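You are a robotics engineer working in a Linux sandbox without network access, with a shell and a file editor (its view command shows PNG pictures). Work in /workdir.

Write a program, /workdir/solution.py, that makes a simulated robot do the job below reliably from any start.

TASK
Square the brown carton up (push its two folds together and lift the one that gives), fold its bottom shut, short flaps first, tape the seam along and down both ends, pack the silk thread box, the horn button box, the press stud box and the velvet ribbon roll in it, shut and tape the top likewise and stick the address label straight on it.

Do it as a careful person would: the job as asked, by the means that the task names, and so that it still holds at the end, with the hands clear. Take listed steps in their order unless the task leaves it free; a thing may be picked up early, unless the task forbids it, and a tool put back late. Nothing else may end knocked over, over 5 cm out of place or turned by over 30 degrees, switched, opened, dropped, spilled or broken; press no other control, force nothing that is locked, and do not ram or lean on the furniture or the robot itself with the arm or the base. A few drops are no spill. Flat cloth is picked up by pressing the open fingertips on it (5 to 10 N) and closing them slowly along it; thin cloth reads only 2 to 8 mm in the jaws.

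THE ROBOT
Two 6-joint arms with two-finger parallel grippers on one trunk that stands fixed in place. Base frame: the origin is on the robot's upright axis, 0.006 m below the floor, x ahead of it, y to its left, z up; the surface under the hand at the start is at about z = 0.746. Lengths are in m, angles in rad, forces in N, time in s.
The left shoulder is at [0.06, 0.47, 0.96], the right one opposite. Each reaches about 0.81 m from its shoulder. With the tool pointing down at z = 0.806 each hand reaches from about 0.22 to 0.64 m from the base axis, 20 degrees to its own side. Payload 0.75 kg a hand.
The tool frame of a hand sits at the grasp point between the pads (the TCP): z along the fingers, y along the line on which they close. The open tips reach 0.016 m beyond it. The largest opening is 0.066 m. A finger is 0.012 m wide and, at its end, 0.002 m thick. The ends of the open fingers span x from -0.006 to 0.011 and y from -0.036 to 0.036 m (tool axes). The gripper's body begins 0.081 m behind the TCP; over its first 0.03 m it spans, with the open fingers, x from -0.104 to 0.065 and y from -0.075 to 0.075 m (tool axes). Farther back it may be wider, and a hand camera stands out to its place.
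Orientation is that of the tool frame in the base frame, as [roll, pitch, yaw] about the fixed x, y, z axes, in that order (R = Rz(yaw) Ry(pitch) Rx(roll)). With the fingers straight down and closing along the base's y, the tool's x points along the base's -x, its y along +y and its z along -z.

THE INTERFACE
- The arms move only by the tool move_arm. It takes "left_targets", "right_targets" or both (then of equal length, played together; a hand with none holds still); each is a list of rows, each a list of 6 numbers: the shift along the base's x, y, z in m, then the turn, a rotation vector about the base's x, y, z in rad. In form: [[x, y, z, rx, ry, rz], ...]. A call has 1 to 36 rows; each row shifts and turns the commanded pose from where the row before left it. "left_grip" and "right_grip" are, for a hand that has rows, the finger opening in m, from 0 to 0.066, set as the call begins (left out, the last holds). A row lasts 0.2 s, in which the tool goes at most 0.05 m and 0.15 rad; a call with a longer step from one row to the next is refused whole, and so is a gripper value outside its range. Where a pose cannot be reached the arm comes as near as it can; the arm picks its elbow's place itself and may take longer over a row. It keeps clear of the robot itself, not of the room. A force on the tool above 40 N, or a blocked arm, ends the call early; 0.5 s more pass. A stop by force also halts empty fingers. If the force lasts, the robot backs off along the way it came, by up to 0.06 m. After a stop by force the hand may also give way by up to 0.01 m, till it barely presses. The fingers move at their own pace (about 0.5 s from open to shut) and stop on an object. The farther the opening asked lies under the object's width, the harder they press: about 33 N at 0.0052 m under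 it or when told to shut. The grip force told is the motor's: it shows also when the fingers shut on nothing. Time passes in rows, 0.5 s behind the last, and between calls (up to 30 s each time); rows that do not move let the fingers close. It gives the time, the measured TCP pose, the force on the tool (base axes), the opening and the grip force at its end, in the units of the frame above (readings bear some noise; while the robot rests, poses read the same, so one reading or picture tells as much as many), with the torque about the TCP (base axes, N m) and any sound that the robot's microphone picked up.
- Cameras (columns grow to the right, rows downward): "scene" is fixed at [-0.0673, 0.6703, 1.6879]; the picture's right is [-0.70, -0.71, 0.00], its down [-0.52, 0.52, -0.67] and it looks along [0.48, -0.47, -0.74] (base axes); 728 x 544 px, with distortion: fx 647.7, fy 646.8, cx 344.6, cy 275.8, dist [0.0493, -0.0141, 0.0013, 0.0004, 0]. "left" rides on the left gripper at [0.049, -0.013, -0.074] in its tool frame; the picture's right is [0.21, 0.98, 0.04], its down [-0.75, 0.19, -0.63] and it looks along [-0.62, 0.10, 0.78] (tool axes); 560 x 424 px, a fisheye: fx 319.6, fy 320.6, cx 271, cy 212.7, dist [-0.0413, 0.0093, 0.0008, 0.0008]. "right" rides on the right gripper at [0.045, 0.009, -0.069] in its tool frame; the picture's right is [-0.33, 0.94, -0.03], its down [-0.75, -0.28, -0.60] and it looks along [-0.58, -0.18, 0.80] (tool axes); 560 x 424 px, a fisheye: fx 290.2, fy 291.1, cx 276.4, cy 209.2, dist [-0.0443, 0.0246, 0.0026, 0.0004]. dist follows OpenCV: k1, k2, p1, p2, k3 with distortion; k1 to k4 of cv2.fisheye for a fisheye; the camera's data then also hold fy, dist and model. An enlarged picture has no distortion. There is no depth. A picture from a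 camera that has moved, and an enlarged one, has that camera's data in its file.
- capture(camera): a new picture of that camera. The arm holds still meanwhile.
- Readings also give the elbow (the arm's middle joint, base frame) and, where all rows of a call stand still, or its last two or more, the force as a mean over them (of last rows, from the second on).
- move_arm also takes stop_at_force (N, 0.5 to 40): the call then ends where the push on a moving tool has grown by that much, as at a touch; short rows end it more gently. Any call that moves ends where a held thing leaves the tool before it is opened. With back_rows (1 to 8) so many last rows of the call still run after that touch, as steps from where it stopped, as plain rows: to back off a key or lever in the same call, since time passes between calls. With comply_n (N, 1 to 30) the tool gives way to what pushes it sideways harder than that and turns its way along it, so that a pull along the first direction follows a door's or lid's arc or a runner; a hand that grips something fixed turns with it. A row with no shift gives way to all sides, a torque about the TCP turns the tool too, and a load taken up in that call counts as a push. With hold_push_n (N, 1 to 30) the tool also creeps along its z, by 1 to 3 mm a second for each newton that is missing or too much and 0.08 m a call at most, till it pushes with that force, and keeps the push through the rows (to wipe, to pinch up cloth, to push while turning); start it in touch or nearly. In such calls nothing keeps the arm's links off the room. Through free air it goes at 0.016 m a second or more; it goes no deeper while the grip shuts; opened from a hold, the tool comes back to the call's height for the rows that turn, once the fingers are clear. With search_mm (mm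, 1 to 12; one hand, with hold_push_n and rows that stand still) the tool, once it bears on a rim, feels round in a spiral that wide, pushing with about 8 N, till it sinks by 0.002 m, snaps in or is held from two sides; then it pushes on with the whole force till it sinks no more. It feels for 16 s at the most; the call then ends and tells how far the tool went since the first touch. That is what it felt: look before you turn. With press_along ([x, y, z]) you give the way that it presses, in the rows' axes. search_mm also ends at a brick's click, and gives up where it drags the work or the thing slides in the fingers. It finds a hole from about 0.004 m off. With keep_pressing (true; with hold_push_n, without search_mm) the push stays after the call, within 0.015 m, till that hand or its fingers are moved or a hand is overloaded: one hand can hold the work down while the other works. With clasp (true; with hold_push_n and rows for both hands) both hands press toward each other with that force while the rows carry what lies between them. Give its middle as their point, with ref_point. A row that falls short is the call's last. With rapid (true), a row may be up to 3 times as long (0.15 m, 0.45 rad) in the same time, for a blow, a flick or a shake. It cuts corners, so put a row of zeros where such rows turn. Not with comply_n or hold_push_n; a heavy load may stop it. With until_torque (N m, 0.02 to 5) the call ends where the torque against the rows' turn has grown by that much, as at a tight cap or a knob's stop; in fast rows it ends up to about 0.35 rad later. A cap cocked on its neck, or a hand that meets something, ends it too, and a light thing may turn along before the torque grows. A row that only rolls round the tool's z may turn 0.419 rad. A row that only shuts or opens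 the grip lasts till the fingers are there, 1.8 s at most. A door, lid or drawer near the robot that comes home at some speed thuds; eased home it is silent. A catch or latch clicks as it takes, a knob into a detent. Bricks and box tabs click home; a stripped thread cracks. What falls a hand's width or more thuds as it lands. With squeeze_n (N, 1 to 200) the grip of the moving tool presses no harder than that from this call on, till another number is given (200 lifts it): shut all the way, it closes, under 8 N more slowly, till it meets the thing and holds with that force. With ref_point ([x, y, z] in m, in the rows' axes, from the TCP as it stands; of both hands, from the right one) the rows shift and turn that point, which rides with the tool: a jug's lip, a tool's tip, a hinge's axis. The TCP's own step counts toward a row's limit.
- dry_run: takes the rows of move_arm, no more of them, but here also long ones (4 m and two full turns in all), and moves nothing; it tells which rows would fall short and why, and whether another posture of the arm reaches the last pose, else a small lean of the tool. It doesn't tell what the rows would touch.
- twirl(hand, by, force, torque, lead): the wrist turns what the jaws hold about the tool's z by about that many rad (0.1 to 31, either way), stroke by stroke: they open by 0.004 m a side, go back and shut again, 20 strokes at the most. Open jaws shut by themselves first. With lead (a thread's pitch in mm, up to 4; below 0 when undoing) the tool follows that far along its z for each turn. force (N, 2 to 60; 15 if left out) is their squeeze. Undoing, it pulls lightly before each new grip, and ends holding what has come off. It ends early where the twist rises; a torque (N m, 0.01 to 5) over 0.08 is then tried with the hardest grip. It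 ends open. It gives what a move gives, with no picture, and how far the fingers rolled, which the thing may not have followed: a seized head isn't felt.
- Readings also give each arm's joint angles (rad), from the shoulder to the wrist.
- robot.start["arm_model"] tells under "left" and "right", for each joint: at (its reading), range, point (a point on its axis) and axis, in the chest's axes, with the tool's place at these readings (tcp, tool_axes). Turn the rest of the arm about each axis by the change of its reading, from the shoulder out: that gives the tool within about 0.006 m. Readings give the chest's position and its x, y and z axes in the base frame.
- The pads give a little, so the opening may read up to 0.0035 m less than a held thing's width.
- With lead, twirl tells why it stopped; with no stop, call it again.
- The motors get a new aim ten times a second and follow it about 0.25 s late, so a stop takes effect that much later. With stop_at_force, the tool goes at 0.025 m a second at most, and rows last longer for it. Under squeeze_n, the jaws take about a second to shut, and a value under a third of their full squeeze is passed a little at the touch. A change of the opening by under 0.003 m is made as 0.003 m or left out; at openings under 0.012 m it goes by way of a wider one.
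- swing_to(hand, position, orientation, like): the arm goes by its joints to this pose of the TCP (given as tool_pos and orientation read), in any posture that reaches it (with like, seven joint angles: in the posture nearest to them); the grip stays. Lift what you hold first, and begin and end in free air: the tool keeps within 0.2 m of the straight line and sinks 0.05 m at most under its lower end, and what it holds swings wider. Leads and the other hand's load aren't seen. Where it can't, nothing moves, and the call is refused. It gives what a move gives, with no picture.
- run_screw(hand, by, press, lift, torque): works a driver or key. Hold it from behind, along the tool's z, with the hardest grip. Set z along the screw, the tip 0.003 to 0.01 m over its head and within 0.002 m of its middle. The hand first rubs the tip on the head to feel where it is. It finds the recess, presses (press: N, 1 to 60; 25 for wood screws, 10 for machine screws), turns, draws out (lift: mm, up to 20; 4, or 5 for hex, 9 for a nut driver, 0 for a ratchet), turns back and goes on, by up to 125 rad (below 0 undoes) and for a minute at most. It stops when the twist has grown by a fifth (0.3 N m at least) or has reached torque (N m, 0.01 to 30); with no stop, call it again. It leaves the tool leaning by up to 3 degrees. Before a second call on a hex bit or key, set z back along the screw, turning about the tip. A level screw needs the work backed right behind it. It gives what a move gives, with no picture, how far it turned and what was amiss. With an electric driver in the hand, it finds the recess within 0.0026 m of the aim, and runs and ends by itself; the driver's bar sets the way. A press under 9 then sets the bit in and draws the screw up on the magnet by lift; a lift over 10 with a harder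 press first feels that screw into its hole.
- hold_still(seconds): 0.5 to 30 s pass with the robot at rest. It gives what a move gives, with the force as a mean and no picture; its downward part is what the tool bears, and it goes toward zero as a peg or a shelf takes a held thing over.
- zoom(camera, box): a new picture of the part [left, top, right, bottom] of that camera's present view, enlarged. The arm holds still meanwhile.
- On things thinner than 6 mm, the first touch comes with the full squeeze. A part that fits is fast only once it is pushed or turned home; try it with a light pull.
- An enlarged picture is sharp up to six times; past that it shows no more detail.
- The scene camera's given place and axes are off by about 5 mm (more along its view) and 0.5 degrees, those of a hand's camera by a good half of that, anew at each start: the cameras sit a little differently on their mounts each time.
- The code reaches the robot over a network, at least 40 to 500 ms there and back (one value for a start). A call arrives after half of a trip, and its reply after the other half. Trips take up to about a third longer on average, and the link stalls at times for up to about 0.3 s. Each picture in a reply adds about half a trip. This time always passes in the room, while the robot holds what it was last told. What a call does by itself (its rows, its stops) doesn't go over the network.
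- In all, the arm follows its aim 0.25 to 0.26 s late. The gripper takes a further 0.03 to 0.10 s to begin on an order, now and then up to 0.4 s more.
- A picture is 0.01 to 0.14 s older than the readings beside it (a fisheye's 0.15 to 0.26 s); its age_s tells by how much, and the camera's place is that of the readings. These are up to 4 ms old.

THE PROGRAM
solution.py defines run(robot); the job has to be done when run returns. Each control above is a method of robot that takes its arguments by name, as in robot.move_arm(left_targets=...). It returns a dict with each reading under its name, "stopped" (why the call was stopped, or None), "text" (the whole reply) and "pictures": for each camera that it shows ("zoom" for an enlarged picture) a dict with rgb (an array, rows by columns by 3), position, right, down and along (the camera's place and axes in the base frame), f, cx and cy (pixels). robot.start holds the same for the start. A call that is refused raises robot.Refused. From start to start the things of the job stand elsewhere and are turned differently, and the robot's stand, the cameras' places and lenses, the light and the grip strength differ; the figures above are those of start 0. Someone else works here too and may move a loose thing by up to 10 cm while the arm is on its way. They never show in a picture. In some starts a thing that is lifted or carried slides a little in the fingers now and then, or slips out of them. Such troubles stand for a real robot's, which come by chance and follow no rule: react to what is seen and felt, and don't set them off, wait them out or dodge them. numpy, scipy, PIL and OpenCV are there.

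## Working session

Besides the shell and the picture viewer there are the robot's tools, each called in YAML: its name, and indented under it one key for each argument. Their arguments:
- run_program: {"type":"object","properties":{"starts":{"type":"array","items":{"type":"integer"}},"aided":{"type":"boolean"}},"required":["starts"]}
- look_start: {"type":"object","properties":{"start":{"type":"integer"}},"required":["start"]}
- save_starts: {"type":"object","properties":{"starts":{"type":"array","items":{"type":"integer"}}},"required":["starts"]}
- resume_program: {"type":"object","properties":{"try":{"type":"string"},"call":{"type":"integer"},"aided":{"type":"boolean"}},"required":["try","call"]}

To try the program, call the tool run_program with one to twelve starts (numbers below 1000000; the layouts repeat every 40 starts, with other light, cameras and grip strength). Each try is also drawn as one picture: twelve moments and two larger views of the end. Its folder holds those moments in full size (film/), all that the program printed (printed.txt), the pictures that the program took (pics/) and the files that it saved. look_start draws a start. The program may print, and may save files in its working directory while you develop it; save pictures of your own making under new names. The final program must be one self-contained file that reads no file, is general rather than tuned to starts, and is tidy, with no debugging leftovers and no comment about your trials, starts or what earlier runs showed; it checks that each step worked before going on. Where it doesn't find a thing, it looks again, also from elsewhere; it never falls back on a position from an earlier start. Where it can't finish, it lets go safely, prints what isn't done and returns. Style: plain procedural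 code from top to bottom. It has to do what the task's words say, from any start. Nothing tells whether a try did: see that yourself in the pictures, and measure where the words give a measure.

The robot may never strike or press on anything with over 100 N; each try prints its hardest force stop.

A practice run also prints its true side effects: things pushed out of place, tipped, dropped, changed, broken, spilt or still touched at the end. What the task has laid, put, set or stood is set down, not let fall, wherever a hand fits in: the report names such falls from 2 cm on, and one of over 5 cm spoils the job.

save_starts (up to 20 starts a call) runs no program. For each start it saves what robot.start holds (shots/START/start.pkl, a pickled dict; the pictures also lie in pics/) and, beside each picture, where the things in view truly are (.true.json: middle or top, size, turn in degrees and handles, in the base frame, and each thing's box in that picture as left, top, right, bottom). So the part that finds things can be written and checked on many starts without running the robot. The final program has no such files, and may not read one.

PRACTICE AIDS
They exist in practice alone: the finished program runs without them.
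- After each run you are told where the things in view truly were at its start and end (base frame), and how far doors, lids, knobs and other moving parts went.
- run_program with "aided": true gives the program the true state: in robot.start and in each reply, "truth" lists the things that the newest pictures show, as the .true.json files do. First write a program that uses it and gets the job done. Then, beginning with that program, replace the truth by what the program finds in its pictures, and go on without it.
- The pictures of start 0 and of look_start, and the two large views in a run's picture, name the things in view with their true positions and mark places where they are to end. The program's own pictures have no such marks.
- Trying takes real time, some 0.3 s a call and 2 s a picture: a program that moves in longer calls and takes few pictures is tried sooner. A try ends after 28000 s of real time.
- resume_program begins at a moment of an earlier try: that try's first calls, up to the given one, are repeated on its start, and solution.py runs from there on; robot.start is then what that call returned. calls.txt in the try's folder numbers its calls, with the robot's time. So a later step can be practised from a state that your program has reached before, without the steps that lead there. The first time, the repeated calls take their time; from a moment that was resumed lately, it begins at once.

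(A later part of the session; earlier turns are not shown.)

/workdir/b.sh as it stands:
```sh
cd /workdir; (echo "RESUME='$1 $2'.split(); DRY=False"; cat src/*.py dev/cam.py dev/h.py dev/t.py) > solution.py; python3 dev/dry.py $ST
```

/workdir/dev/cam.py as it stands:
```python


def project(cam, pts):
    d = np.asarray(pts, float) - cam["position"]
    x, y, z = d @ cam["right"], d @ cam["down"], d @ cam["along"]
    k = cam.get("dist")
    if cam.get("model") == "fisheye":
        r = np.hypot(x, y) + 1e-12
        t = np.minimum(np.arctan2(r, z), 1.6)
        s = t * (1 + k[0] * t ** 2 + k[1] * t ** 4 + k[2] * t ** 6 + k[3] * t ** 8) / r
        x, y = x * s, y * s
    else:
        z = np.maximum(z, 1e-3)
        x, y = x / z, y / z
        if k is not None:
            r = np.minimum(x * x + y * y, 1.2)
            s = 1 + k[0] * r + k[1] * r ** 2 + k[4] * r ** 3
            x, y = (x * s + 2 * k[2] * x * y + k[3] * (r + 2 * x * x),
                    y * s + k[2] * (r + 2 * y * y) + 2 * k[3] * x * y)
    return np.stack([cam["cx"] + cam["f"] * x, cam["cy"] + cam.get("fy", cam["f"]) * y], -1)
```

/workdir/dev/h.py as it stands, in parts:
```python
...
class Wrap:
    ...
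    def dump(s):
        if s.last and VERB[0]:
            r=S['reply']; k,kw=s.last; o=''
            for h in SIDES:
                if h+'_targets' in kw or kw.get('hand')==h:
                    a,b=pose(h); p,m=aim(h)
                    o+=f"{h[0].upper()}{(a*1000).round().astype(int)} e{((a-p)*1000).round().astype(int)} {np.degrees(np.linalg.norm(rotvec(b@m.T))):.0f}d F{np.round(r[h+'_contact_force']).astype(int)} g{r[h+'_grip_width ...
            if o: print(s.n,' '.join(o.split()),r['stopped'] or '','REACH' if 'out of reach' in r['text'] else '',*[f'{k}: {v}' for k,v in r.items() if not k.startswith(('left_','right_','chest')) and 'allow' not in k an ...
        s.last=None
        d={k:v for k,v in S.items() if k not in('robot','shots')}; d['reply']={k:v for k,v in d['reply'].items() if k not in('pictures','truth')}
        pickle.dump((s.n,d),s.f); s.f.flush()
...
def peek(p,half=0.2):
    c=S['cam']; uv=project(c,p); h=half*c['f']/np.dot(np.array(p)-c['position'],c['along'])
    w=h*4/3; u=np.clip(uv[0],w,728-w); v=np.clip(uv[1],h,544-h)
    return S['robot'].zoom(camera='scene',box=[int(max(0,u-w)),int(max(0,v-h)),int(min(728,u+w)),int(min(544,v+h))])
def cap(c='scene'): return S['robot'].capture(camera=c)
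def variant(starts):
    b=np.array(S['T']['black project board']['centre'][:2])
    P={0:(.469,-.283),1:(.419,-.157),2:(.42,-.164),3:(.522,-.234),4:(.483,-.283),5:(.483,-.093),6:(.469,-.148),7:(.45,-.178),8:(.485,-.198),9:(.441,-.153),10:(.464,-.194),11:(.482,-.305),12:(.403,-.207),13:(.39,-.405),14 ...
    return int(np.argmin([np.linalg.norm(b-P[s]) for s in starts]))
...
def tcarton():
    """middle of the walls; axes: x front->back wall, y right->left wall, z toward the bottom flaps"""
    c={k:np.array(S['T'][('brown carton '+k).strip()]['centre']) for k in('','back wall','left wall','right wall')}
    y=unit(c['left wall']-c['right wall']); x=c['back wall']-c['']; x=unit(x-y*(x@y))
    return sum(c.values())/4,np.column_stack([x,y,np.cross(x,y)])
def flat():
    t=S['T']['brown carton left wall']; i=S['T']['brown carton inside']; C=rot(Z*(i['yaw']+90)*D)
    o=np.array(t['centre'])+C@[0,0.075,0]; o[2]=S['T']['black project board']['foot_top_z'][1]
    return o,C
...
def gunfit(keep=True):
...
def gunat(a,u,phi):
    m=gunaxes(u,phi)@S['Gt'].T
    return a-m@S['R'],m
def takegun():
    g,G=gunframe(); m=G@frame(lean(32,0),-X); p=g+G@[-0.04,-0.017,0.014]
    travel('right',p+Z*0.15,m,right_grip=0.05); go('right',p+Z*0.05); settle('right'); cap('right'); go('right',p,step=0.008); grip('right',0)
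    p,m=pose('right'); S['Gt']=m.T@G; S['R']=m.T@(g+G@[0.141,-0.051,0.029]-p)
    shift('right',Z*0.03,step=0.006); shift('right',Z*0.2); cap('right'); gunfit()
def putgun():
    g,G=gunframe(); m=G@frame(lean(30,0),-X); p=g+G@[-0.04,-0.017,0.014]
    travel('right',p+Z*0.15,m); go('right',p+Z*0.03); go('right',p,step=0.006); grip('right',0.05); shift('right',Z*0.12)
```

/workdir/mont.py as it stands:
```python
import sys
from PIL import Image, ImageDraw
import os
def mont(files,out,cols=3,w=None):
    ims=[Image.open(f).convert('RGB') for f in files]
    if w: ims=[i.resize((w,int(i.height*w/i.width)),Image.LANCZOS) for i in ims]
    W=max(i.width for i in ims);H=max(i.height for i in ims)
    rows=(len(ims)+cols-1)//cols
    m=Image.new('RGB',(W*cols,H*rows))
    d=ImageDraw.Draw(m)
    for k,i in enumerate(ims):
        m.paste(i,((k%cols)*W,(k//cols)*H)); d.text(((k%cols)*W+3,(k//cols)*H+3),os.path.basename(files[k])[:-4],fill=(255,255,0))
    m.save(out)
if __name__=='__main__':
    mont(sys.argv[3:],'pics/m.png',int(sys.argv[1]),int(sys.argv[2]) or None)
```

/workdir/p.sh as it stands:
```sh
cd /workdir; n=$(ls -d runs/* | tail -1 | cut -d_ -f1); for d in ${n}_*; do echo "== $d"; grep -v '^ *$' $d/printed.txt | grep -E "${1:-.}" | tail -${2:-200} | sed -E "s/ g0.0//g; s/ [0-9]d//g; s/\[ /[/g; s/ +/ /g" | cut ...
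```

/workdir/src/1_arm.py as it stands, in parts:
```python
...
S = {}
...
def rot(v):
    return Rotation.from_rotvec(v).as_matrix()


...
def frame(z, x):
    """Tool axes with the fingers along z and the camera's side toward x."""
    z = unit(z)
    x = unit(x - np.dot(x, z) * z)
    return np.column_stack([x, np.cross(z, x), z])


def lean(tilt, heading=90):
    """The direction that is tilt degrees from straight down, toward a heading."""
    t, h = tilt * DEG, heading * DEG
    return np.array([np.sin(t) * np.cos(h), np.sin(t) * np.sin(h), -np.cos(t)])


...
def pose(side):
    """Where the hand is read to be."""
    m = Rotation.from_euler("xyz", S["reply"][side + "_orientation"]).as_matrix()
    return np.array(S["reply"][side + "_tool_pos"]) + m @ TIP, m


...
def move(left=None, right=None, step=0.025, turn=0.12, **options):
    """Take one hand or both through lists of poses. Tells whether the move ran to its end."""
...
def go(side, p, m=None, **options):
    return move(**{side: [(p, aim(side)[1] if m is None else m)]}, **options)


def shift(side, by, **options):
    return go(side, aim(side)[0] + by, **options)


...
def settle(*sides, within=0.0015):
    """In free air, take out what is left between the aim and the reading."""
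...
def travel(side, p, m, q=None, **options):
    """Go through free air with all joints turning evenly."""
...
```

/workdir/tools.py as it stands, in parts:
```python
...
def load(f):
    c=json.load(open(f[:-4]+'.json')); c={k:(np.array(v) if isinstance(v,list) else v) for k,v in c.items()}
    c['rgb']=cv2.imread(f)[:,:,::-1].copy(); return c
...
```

View /workdir/pics/m.png

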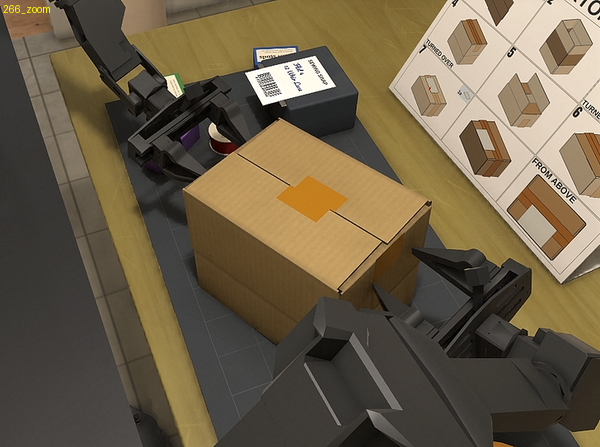

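```bash
cd /workdir && cat > dev/lay.py <<'EOF'
import json,glob,pickle,numpy as np
def things(s):
    T={}
    for f in glob.glob(f'/workdir/shots/{s}/pics/*.true.json'):
        t=json.load(open(f)); t=t if isinstance(t,list) else t['things']
        T.update({x['name']:x for x in t})
    return T
def start(s): return pickle.load(open(f'/workdir/shots/{s}/start.pkl','rb'))
EOF
python3 - <<'EOF'
exec(open('/workdir/dev/lay.py').read())
import cv2
sc=260; ims=[]
def px(p): return (int((0.55-p[1])*sc),int((0.88-p[0])*sc))
for s in range(20):
    T=things(s); im=np.full((int(0.92*sc),int(1.42*sc),3),255,np.uint8)
    b=T['black project board']; a=np.radians(b['yaw']+90); B=np.array([[np.cos(a),-np.sin(a)],[np.sin(a),np.cos(a)]]); o=np.array(b['centre'][:2])
    def rect(c,sz,yaw,col,th=-1):
        a=np.radians(yaw); R=np.array([[np.cos(a),-np.sin(a)],[np.sin(a),np.cos(a)]])
        P=np.array([px(np.array(c[:2])+R@[i*sz[0]/2,j*sz[1]/2]) for i,j in((1,1),(1,-1),(-1,-1),(-1,1))])
        cv2.fillPoly(im,[P],col) if th<0 else cv2.polylines(im,[P],True,col)
    rect(o,b['size'],b['yaw'],(210,210,210))
    t=T['brown carton left wall']; i=T['brown carton inside']; a=np.radians(i['yaw']+90); c=np.array(t['centre'][:2])+0.105*np.array([np.sin(a),-np.cos(a)])
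    rect(c,(0.36,0.25),i['yaw'],(120,170,210))
    for n,col in(('label feeder',(80,80,80)),('address label',(250,250,200)),('silk thread box',(160,0,160)),('horn button box',(0,150,0)),('press stud box',(220,60,0)),('velvet ribbon roll',(0,0,220))):
        if n in T: rect(T[n]['centre'],T[n]['size'],T[n]['yaw'],col)
    rect(o+B@[0.007,-0.321],(0.307,0.125),b['yaw']+100,(0,0,255),1); rect(o+B@[0.295,0.01],(0.40,0.12),b['yaw'],(0,0,0),1)
    for y in(0.47,-0.47): cv2.circle(im,px((0.06,y)),4,(0,0,0),-1)
    cv2.circle(im,px((0.06,0.47)),int(0.6*sc),(0,160,0)); cv2.circle(im,px((0.06,0.47)),int(0.78*sc),(0,160,0)); cv2.circle(im,px((0.06,-0.47)),int(0.6*sc),(200,100,0))
    cv2.line(im,px((0.2,1)),px((0.2,-1)),(0,0,0))
    cam=start(s)['pictures']['scene']['position']
    cv2.putText(im,f'{s} cam {np.round(cam,1)}',(3,12),0,0.4,(0,0,0)); ims.append(cv2.copyMakeBorder(im,1,1,1,1,0))
cv2.imwrite('/workdir/pics/m.png',np.vstack([np.hstack(ims[i:i+4]) for i in range(0,20,4)]))
EOF
```

```text
(no output)
```

View /workdir/pics/m.png

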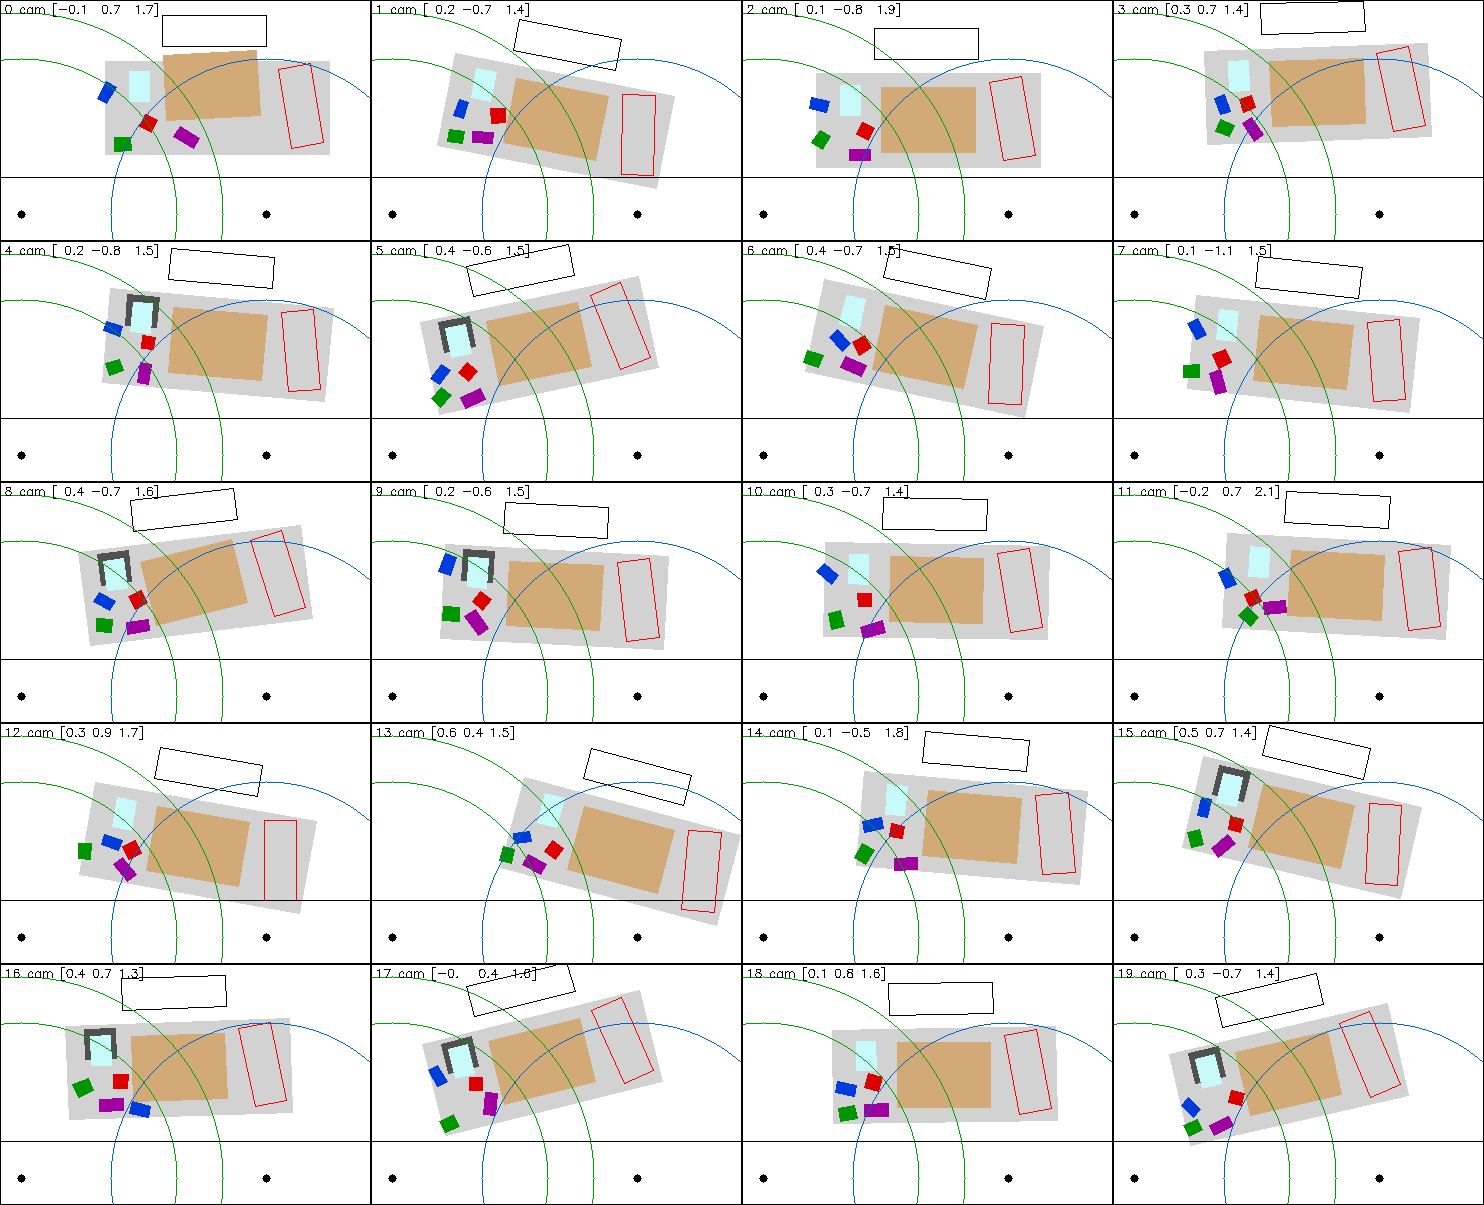

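```bash
cd /workdir && python3 - <<'EOF'
s=open('dev/h.py').read()
s=s.replace("m=G@frame(lean(32,0),-X); p=g+G@[-0.04,-0.017,0.014]","m=G@frame(lean(30,0),X); p=g+G@[-0.036,-0.017,0.016]").replace("m=G@frame(lean(30,0),-X); p=g+G@[-0.04,-0.017,0.014]","m=G@frame(lean(30,0),X); p=g+G@[-0.036,-0.017,0.016]")
open('dev/h.py','w').write(s)
EOF
cat > dev/t.py <<'EOF'
def main(robot):
    takegun(); cap(); gunfit(); peek(pose('right')[0],0.2)
    c,K=tcarton(); K=rot(Z*23*D); x,y=K[:,0],K[:,1]; top=c+Z*0.0525
    at=lambda s,h,phi:gunat(top+y*s/1000+Z*h/1000,y,phi)
    def to(*a,step=0.006): move(right=[at(*v) for v in a],step=step,turn=0.06); gunfit(False)
    p,m=at(-170,0,5); travel('right',p,m); cap(); gunfit(); move(right=[at(-130,-22,5)]); settle('right'); peek(top-y*0.1+Z*0.1,0.2); gunfit(); cap('right')
    for s in range(-120,-85,3):
        to((s,-22,5))
        if 'rip' in S['reply']['text'].replace('grip',''): break
EOF
sh b.sh 044_start9 134
```

```text
END 164 508
```

resume_program:
  try: "044_start9"
  call: 134
  aided: true

```text
start 9: the program ran to its end; ended at 502 s after 25 calls; force stops 0; side effects: swap carton back bottom is still touched; swap carton front bottom is still touched; swap gun is still touched; picture: runs/051_start9/film.png
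truly, at the start (base frame, m): brown carton middle [0.449, -0.078, 0.745], turned -93.0 degrees; silk thread box middle [0.343, 0.147, 0.76], turned -145.0 degrees; brown carton inside top [0.405, -0.076, 0.821], turned -93.0 degrees; horn button box middle [0.376, 0.245, 0.759], turned 87.0 degrees; press stud box middle [0.566, 0.259, 0.757], turned 161.0 degrees; velvet ribbon roll middle [0.427, 0.128, 0.757], turned 50.0 degrees; address label middle [0.535, 0.143, 0.818], turned -93.0 degrees; label feeder middle [0.561, 0.142, 0.78], turned -93.0 degrees; brown carton front bottom flap middle [0.361, -0.074, 0.745], turned to 0.0 degrees (shut 90.0, open 0.0); brown carton left bottom flap middle [0.366, -0.044, 0.751], turned to 0.0 degrees (shut 90.0, open 0.0); brown carton back bottom flap middle [0.353, -0.223, 0.754], turned to 0.0 degrees (shut 90.0, open 0.0); brown carton left wall middle [0.451, -0.048, 0.751], turned to 2.0 degrees (shut 90.0, open 0.0); brown carton right bottom flap middle [0.356, -0.254, 0.747], turned to -0.0 degrees (shut 90.0, open 0.0); black project board middle [0.441, -0.153, 0.737], turned -93.0 degrees; brown carton back wall middle [0.442, -0.228, 0.754], turned to 178.0 degrees (shut 90.0, open 0.0); brown carton right wall middle [0.44, -0.258, 0.747], turned to 2.0 degrees (shut 90.0, open 0.0)
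truly, at the end (base frame, m): brown carton middle [0.33, -0.164, 0.871], turned -68.0 degrees; silk thread box middle [0.343, 0.147, 0.76], turned -145.0 degrees; brown carton inside top [0.401, -0.134, 0.916], turned -68.0 degrees; horn button box middle [0.376, 0.245, 0.759], turned 87.0 degrees; press stud box middle [0.566, 0.259, 0.757], turned 161.0 degrees; velvet ribbon roll middle [0.427, 0.128, 0.757], turned 50.0 degrees; address label middle [0.535, 0.143, 0.818], turned -93.0 degrees; brown carton left bottom flap middle [0.375, -0.073, 0.917], turned to 90.0 degrees (shut 90.0, open 0.0); brown carton left wall middle [0.362, -0.038, 0.869], turned to 87.8 degrees (shut 90.0, open 0.0); red tape gun middle [0.472, -0.3, 1.033], turned 126.0 degrees; brown carton back bottom flap middle [0.439, -0.124, 0.922], turned to 90.2 degrees (shut 90.0, open 0.0); brown carton front bottom flap middle [0.365, -0.148, 0.921], turned to 90.3 degrees (shut 90.0, open 0.0); brown carton back wall middle [0.474, -0.11, 0.871], turned to 92.2 degrees (shut 90.0, open 0.0); brown carton right bottom flap middle [0.43, -0.199, 0.919], turned to 90.0 degrees (shut 90.0, open 0.0); brown carton front top flap middle [0.331, -0.165, 0.782], turned to 1.0 degrees (shut 90.0, open 0.0); brown carton right wall middle [0.443, -0.236, 0.873], turned to 87.8 degrees (shut 90.0, open 0.0)
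truly, parts that move: brown carton front bottom flap turns from 90 (shut) to 0 (open) degrees: 0 at the start, 0 to 90.3 on the way, 90.3 at the end; brown carton left bottom flap turns from 90 (shut) to 0 (open) degrees: 0 at the start, 0 to 90 on the way, 90 at the end; brown carton back bottom flap turns from 90 (shut) to 0 (open) degrees: 0 at the start, 0 to 90.2 on the way, 90.2 at the end; brown carton left wall turns from 90 (shut) to 0 (open) degrees: 2 at the start, 2 to 87.8 on the way, 87.8 at the end; brown carton right bottom flap turns from 90 (shut) to 0 (open) degrees: -0 at the start, -0 to 90 on the way, 90 at the end; brown carton back wall turns from 90 (shut) to 0 (open) degrees: 178 at the start, 92.2 to 178 on the way, 92.2 at the end; brown carton right wall turns from 90 (shut) to 0 (open) degrees: 2 at the start, 2 to 87.8 on the way, 87.8 at the end; brown carton front top flap turns from 90 (shut) to 0 (open) degrees: 0.5 at the start, 0.5 to 1.1 on the way, 1 at the end
```

```bash
cd /workdir && sh p.sh; python3 mont.py 3 600 $(ls runs/051*/pics/*zoom.png | tail -2) $(ls runs/051*/pics/*right.png | tail -1)
```

```text
== runs/051_start9
135 R[397 -495 909] e[0 0 0] F[8 -1 -1] g50.0 | W87.8 c[331,-166,869] y-68 t90 BB=90 FB=90 LB=90 RB=90 
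136 R[399 -496 810] e[1 -1 1] F[0 -2 2] g50.0 
137 R[395 -494 806] e[-2 2 -3] F[-2 0 1] g50.0 
138 R[398 -494 808] e[0 1 -1] F[1 2 -2] g50.0 
140 R[398 -496 761] e[1 0 2] F[2 0 2] g50.0 
141 R[398 -495 761] e[0 0 2] F[-1 0 1] g21.6 
142 R[391 -496 783] e[-6 -1 -6] F[5 -2 -6] g21.6 
143 R[393 -495 983] e[-5 0 -6] F[2 0 -10] g21.6 
 gun slip [2 3 1] roller in carton [ 8 -401 107] axis [0.07 -0.05 1. ] H 
 gun slip [0 0 0] roller in carton [ 15 -400 108] axis [0.07 -0.05 1. ] H 
147 R[496 -334 1085] e[-1 2 -7] F[-6 -1 -5] g21.6 
 gun slip [-3 0 -2] roller in carton [ -1 -167 51] axis [-1. -0.05 0.02] H 
149 R[477 -295 1058] e[0 3 -9] F[7 3 -2] g21.6 
150 R[478 -298 1065] e[0 -1 -1] F[5 3 -5] g21.6 
151 R[478 -297 1067] e[1 0 1] F[8 3 -2] g21.6 
 gun slip [4 -1 0] roller in carton [ 3 -132 28] axis [-1. 0.05 0.01] H 
154 R[474 -288 1068] e[1 -1 -2] F[8 3 -5] g21.6 
 gun slip [-4 0 0] roller in carton [ -2 -121 29] axis [-1. -0.07 0. ] H 
155 R[473 -287 1068] e[1 -3 -2] F[7 -1 -5] g21.6 
 gun slip [-5 0 0] roller in carton [ -3 -123 28] axis [-1. -0.1 -0. ] H 
156 R[472 -284 1067] e[2 -3 -3] F[8 -1 -3] g21.6 | W87.8 c[331,-166,870] y-68 t90 BB=90 FB=90 LB=90 RB=90 
 gun slip [-4 0 0] roller in carton [ -3 -123 26] axis [-1. -0.08 0. ] H 
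157 R[471 -282 1067] e[2 -4 -3] F[9 0 -3] g21.6 | W87.8 c[331,-165,870] y-68 t90 BB=90 FB=90 LB=90 RB=90 
 gun slip [-4 0 0] roller in carton [ -3 -121 24] axis [-1. -0.09 0. ] H 
158 R[470 -280 1066] e[2 -4 -3] F[8 -2 -3] g21.6 | W87.8 c[330,-164,871] y-68 t90 BB=90 FB=90 LB=90 RB=90 
 gun slip [-3 0 0] roller in carton [ -2 -122 21] axis [-1. -0.08 0. ] H 
159 R[469 -277 1066] e[2 -4 -3] F[7 -2 -3] g21.6 heard: rip 
 gun slip [-4 0 1] roller in carton [ -3 -122 21] axis [-1. -0.1 0. ] H 
END 159 502
```

View /workdir/pics/m.png

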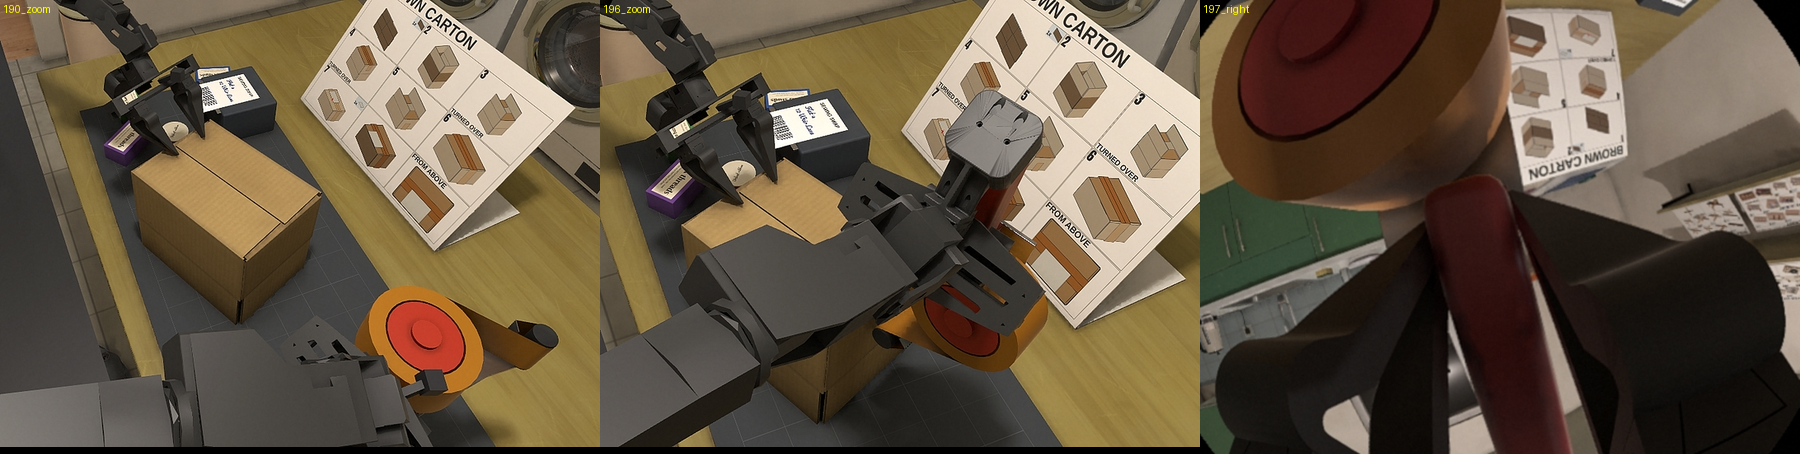

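```bash
cd /workdir && cat > dev/t.py <<'EOF'
def main(robot):
    c=np.array([0.4025,-0.1385,0.869]); K=rot(Z*22.3*D); x,y=K[:,0],K[:,1]; top=c+Z*0.0525; gunfit()
    at=lambda s,h,phi,l=0:gunat(top+y*s/1000+Z*h/1000+x*l/1000,y,phi)
    def to(*a,step=0.006): move(right=[at(*v) for v in a],step=step,turn=0.06); gunfit(False)
    to((-106,-10,5)); to((-118,-5,5),(-118,12,5),(-100,12,5)); to((-95,4,5))
    for s in(-70,-45,-20): to((s,4,5))
    shift('left',Z*0.04); mL=frame(lean(65,-110),Z); go('left',top+x*0.06+y*0.04+Z*0.03,mL,left_grip=0); settle('left'); shift('left',-Z*0.042,step=0.008)
    to((20,4,-10)); to((60,4,-20)); to((100,4,-30)); to((115,10,-35),(124,-5,-40),(124,-15,-40))
    for s in (116,112,108,104): to((s,-15,-40))
    to((106,-35,-40)); cap('left')
    to((130,-35,-40),(150,0,-25),(150,50,-10),(130,90,0)); to((-100,80,5),(-220,60,20),step=0.02); peek(top,0.13)
EOF
sh b.sh 051_start9 159
```

```text
END 185 555
```

resume_program:
  try: "051_start9"
  call: 159
  aided: true

```text
start 9: the program ran to its end; ended at 549 s after 24 calls; force stops 0; side effects: swap gun is still touched; swap carton back bottom is still touched; picture: runs/052_start9/film.png
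truly, at the start (base frame, m): brown carton middle [0.449, -0.078, 0.745], turned -93.0 degrees; silk thread box middle [0.343, 0.147, 0.76], turned -145.0 degrees; brown carton inside top [0.405, -0.076, 0.821], turned -93.0 degrees; horn button box middle [0.376, 0.245, 0.759], turned 87.0 degrees; press stud box middle [0.566, 0.259, 0.757], turned 161.0 degrees; velvet ribbon roll middle [0.427, 0.128, 0.757], turned 50.0 degrees; address label middle [0.535, 0.143, 0.818], turned -93.0 degrees; label feeder middle [0.561, 0.142, 0.78], turned -93.0 degrees; brown carton front bottom flap middle [0.361, -0.074, 0.745], turned to 0.0 degrees (shut 90.0, open 0.0); brown carton left bottom flap middle [0.366, -0.044, 0.751], turned to 0.0 degrees (shut 90.0, open 0.0); brown carton back bottom flap middle [0.353, -0.223, 0.754], turned to 0.0 degrees (shut 90.0, open 0.0); brown carton left wall middle [0.451, -0.048, 0.751], turned to 2.0 degrees (shut 90.0, open 0.0); brown carton right bottom flap middle [0.356, -0.254, 0.747], turned to -0.0 degrees (shut 90.0, open 0.0); black project board middle [0.441, -0.153, 0.737], turned -93.0 degrees; brown carton back wall middle [0.442, -0.228, 0.754], turned to 178.0 degrees (shut 90.0, open 0.0); brown carton right wall middle [0.44, -0.258, 0.747], turned to 2.0 degrees (shut 90.0, open 0.0)
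truly, at the end (base frame, m): brown carton middle [0.299, 0.069, 0.87], turned -92.0 degrees; silk thread box middle [0.339, 0.199, 0.76], turned 175.0 degrees; brown carton inside top [0.376, 0.065, 0.915], turned -92.0 degrees; press stud box middle [0.566, 0.259, 0.757], turned 161.0 degrees; address label middle [0.535, 0.143, 0.818], turned -93.0 degrees; red tape gun middle [0.505, -0.433, 1.092], turned 161.0 degrees; brown carton right bottom flap middle [0.375, -0.007, 0.917], turned to 89.7 degrees (shut 90.0, open 0.0); brown carton right wall middle [0.372, -0.044, 0.869], turned to 87.4 degrees (shut 90.0, open 0.0); brown carton back bottom flap middle [0.414, 0.057, 0.921], turned to 89.9 degrees (shut 90.0, open 0.0); brown carton back wall middle [0.453, 0.056, 0.87], turned to 92.6 degrees (shut 90.0, open 0.0); brown carton right top flap middle [0.372, -0.043, 0.784], turned to 0.0 degrees (shut 90.0, open 0.0); brown carton front bottom flap middle [0.338, 0.067, 0.921], turned to 89.9 degrees (shut 90.0, open 0.0); brown carton back top flap middle [0.452, 0.057, 0.782], turned to 0.5 degrees (shut 90.0, open 0.0); brown carton left bottom flap middle [0.377, 0.131, 0.918], turned to 89.7 degrees (shut 90.0, open 0.0); black project board middle [0.441, -0.153, 0.737], turned -93.0 degrees; brown carton front top flap middle [0.3, 0.07, 0.782], turned to 0.7 degrees (shut 90.0, open 0.0)
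truly, parts that move: brown carton front bottom flap turns from 90 (shut) to 0 (open) degrees: 0 at the start, 0 to 90.3 on the way, 89.9 at the end; brown carton left bottom flap turns from 90 (shut) to 0 (open) degrees: 0 at the start, 0 to 90 on the way, 89.7 at the end; brown carton back bottom flap turns from 90 (shut) to 0 (open) degrees: 0 at the start, 0 to 90.2 on the way, 89.9 at the end; brown carton left wall turns from 90 (shut) to 0 (open) degrees: 2 at the start, 2 to 89.2 on the way, 89.2 at the end; brown carton right bottom flap turns from 90 (shut) to 0 (open) degrees: -0 at the start, -0 to 90 on the way, 89.7 at the end; brown carton back wall turns from 90 (shut) to 0 (open) degrees: 178 at the start, 90.8 to 178 on the way, 92.6 at the end; brown carton right wall turns from 90 (shut) to 0 (open) degrees: 2 at the start, 2 to 89.2 on the way, 87.4 at the end; brown carton front top flap turns from 90 (shut) to 0 (open) degrees: 1.1 at the start, 0.7 to 1.1 on the way, 0.7 at the end
```

```bash
cd /workdir && sh p.sh | sed 's/ BB=90 FB=90 LB=90 RB=90//'; python3 mont.py 2 600 $(ls runs/052*/pics/*zoom.png | tail -1) $(ls runs/052*/pics/*left.png | tail -1)
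```

```text
== runs/052_start9
 gun slip [-4 0 1] roller in carton [ -3 -122 21] axis [-1. -0.1 0. ] H 
160 R[469 -277 1072] e[3 -3 -10] F[3 -3 -10] g21.6 
 gun slip [3 -1 0] roller in carton [ -3 -120 26] axis [-1. 0.04 0.04] H 
161 R[468 -274 1097] e[4 -6 -7] F[0 -7 -3] g22.0 heard: rip | W87.8 c[331,-165,869] y-67 t90 
 gun slip [0 -1 1] roller in carton [ -6 -119 54] axis [-1. -0. 0.03] H 
162 R[465 -270 1092] e[3 -7 -4] F[2 -6 1] g22.0 heard: rip | W87.8 c[330,-163,871] y-67 t90 
 gun slip [3 0 2] roller in carton [ -2 -120 44] axis [-1. 0.05 0.02] H 
163 R[459 -251 1091] e[6 -11 -5] F[-1 -9 -6] g23.4 
 gun slip [1 -1 7] roller in carton [ -6 -121 38] axis [-1. 0.01 0.04] H 
164 R[449 -230 1090] e[6 -13 -7] F[-1 -13 -8] g25.6 
 gun slip [-6 -6 12] roller in carton [-22 -121 36] axis [-0.99 -0.11 0.12] H 
165 R[442 -210 1089] e[8 -16 -7] F[0 -16 -8] g28.1 | W87.8 c[330,-163,871] y-68 t90 
 gun slip [-11 -9 17] roller in carton [-33 -121 38] axis [-0.96 -0.18 0.2 ] H 
166 L[378 -59 946] e[0 -1 -4] F[-1 -1 -4] g50.0 | W89.2 c[269,-2,869] y-69 t90 
167 L[443 -75 951] e[0 4 0] F[-13 9 0] 
168 L[442 -78 951] e[0 1 0] F[-13 11 0] 
169 L[443 -82 922] e[1 -3 12] F[4 -1 8] | W89.2 c[269,-3,871] y-69 t90 
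170 R[399 -115 1095] e[-3 0 -7] F[-3 -8 -7] g21.6 
 gun slip [1 -6 0] roller in carton [-27 -154 39] axis [-0.99 0.02 0.12] H 
171 R[374 -49 1093] e[-1 0 -6] F[-2 -10 -7] g21.6 | W89.2 c[270,1,871] y-71 t90 
 gun slip [1 -7 0] roller in carton [-28 -120 39] axis [-0.99 0.03 0.12] H 
172 R[349 13 1084] e[1 -2 -6] F[-2 -14 -7] g21.6 | W89.1 c[299,64,871] y-92 t90 
 gun slip [1 -8 1] roller in carton [-55 -106 40] axis [-0.99 0.08 0.12] H 
173 R[333 59 1063] e[4 -4 5] F[1 1 5] g22.3 | W87.4 c[299,69,871] y-92 t90 
 gun slip [-2 -12 5] roller in carton [-66 -102 43] axis [-0.98 0.12 0.17] H 
174 R[335 54 1055] e[3 -1 -3] F[2 15 1] g22.7 
 gun slip [-2 -14 6] roller in carton [-73 -106 37] axis [-0.97 0.13 0.21] H 
175 R[335 51 1053] e[2 -1 -4] F[2 15 1] g22.7 
 gun slip [-2 -14 6] roller in carton [-74 -107 34] axis [-0.97 0.14 0.21] H 
176 R[338 47 1054] e[3 -1 -4] F[2 14 0] g22.3 
 gun slip [-2 -14 4] roller in carton [-74 -108 32] axis [-0.97 0.15 0.21] H 
177 R[339 43 1054] e[2 -1 -4] F[1 14 0] g22.0 
 gun slip [-1 -14 3] roller in carton [-76 -108 29] axis [-0.97 0.15 0.21] H 
178 R[341 43 1040] e[5 -3 2] F[0 -1 6] g22.0 heard: snap 
 gun slip [ 0 -17 4] roller in carton [-82 -114 22] axis [-0.95 0.2 0.22] H 
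180 R[367 -31 1168] e[31 -77 131] 38d F[4 12 0] g21.6 | W87.4 c[299,69,870] y-92 t90 
181 R[370 -39 1175] e[-1 2 -10] F[3 12 0] g21.6 
 gun slip [ 1 -25 0] roller in carton [-109 -63 134] axis [-0.9 0.02 0.44] H 
182 R[525 -419 1130] e[-2 -1 -5] F[-7 2 -8] g21.6 
 gun slip [-2 -21 -2] roller in carton [-100 -410 119] axis [-0.93 -0.16 0.34] H 
END 183 548
```

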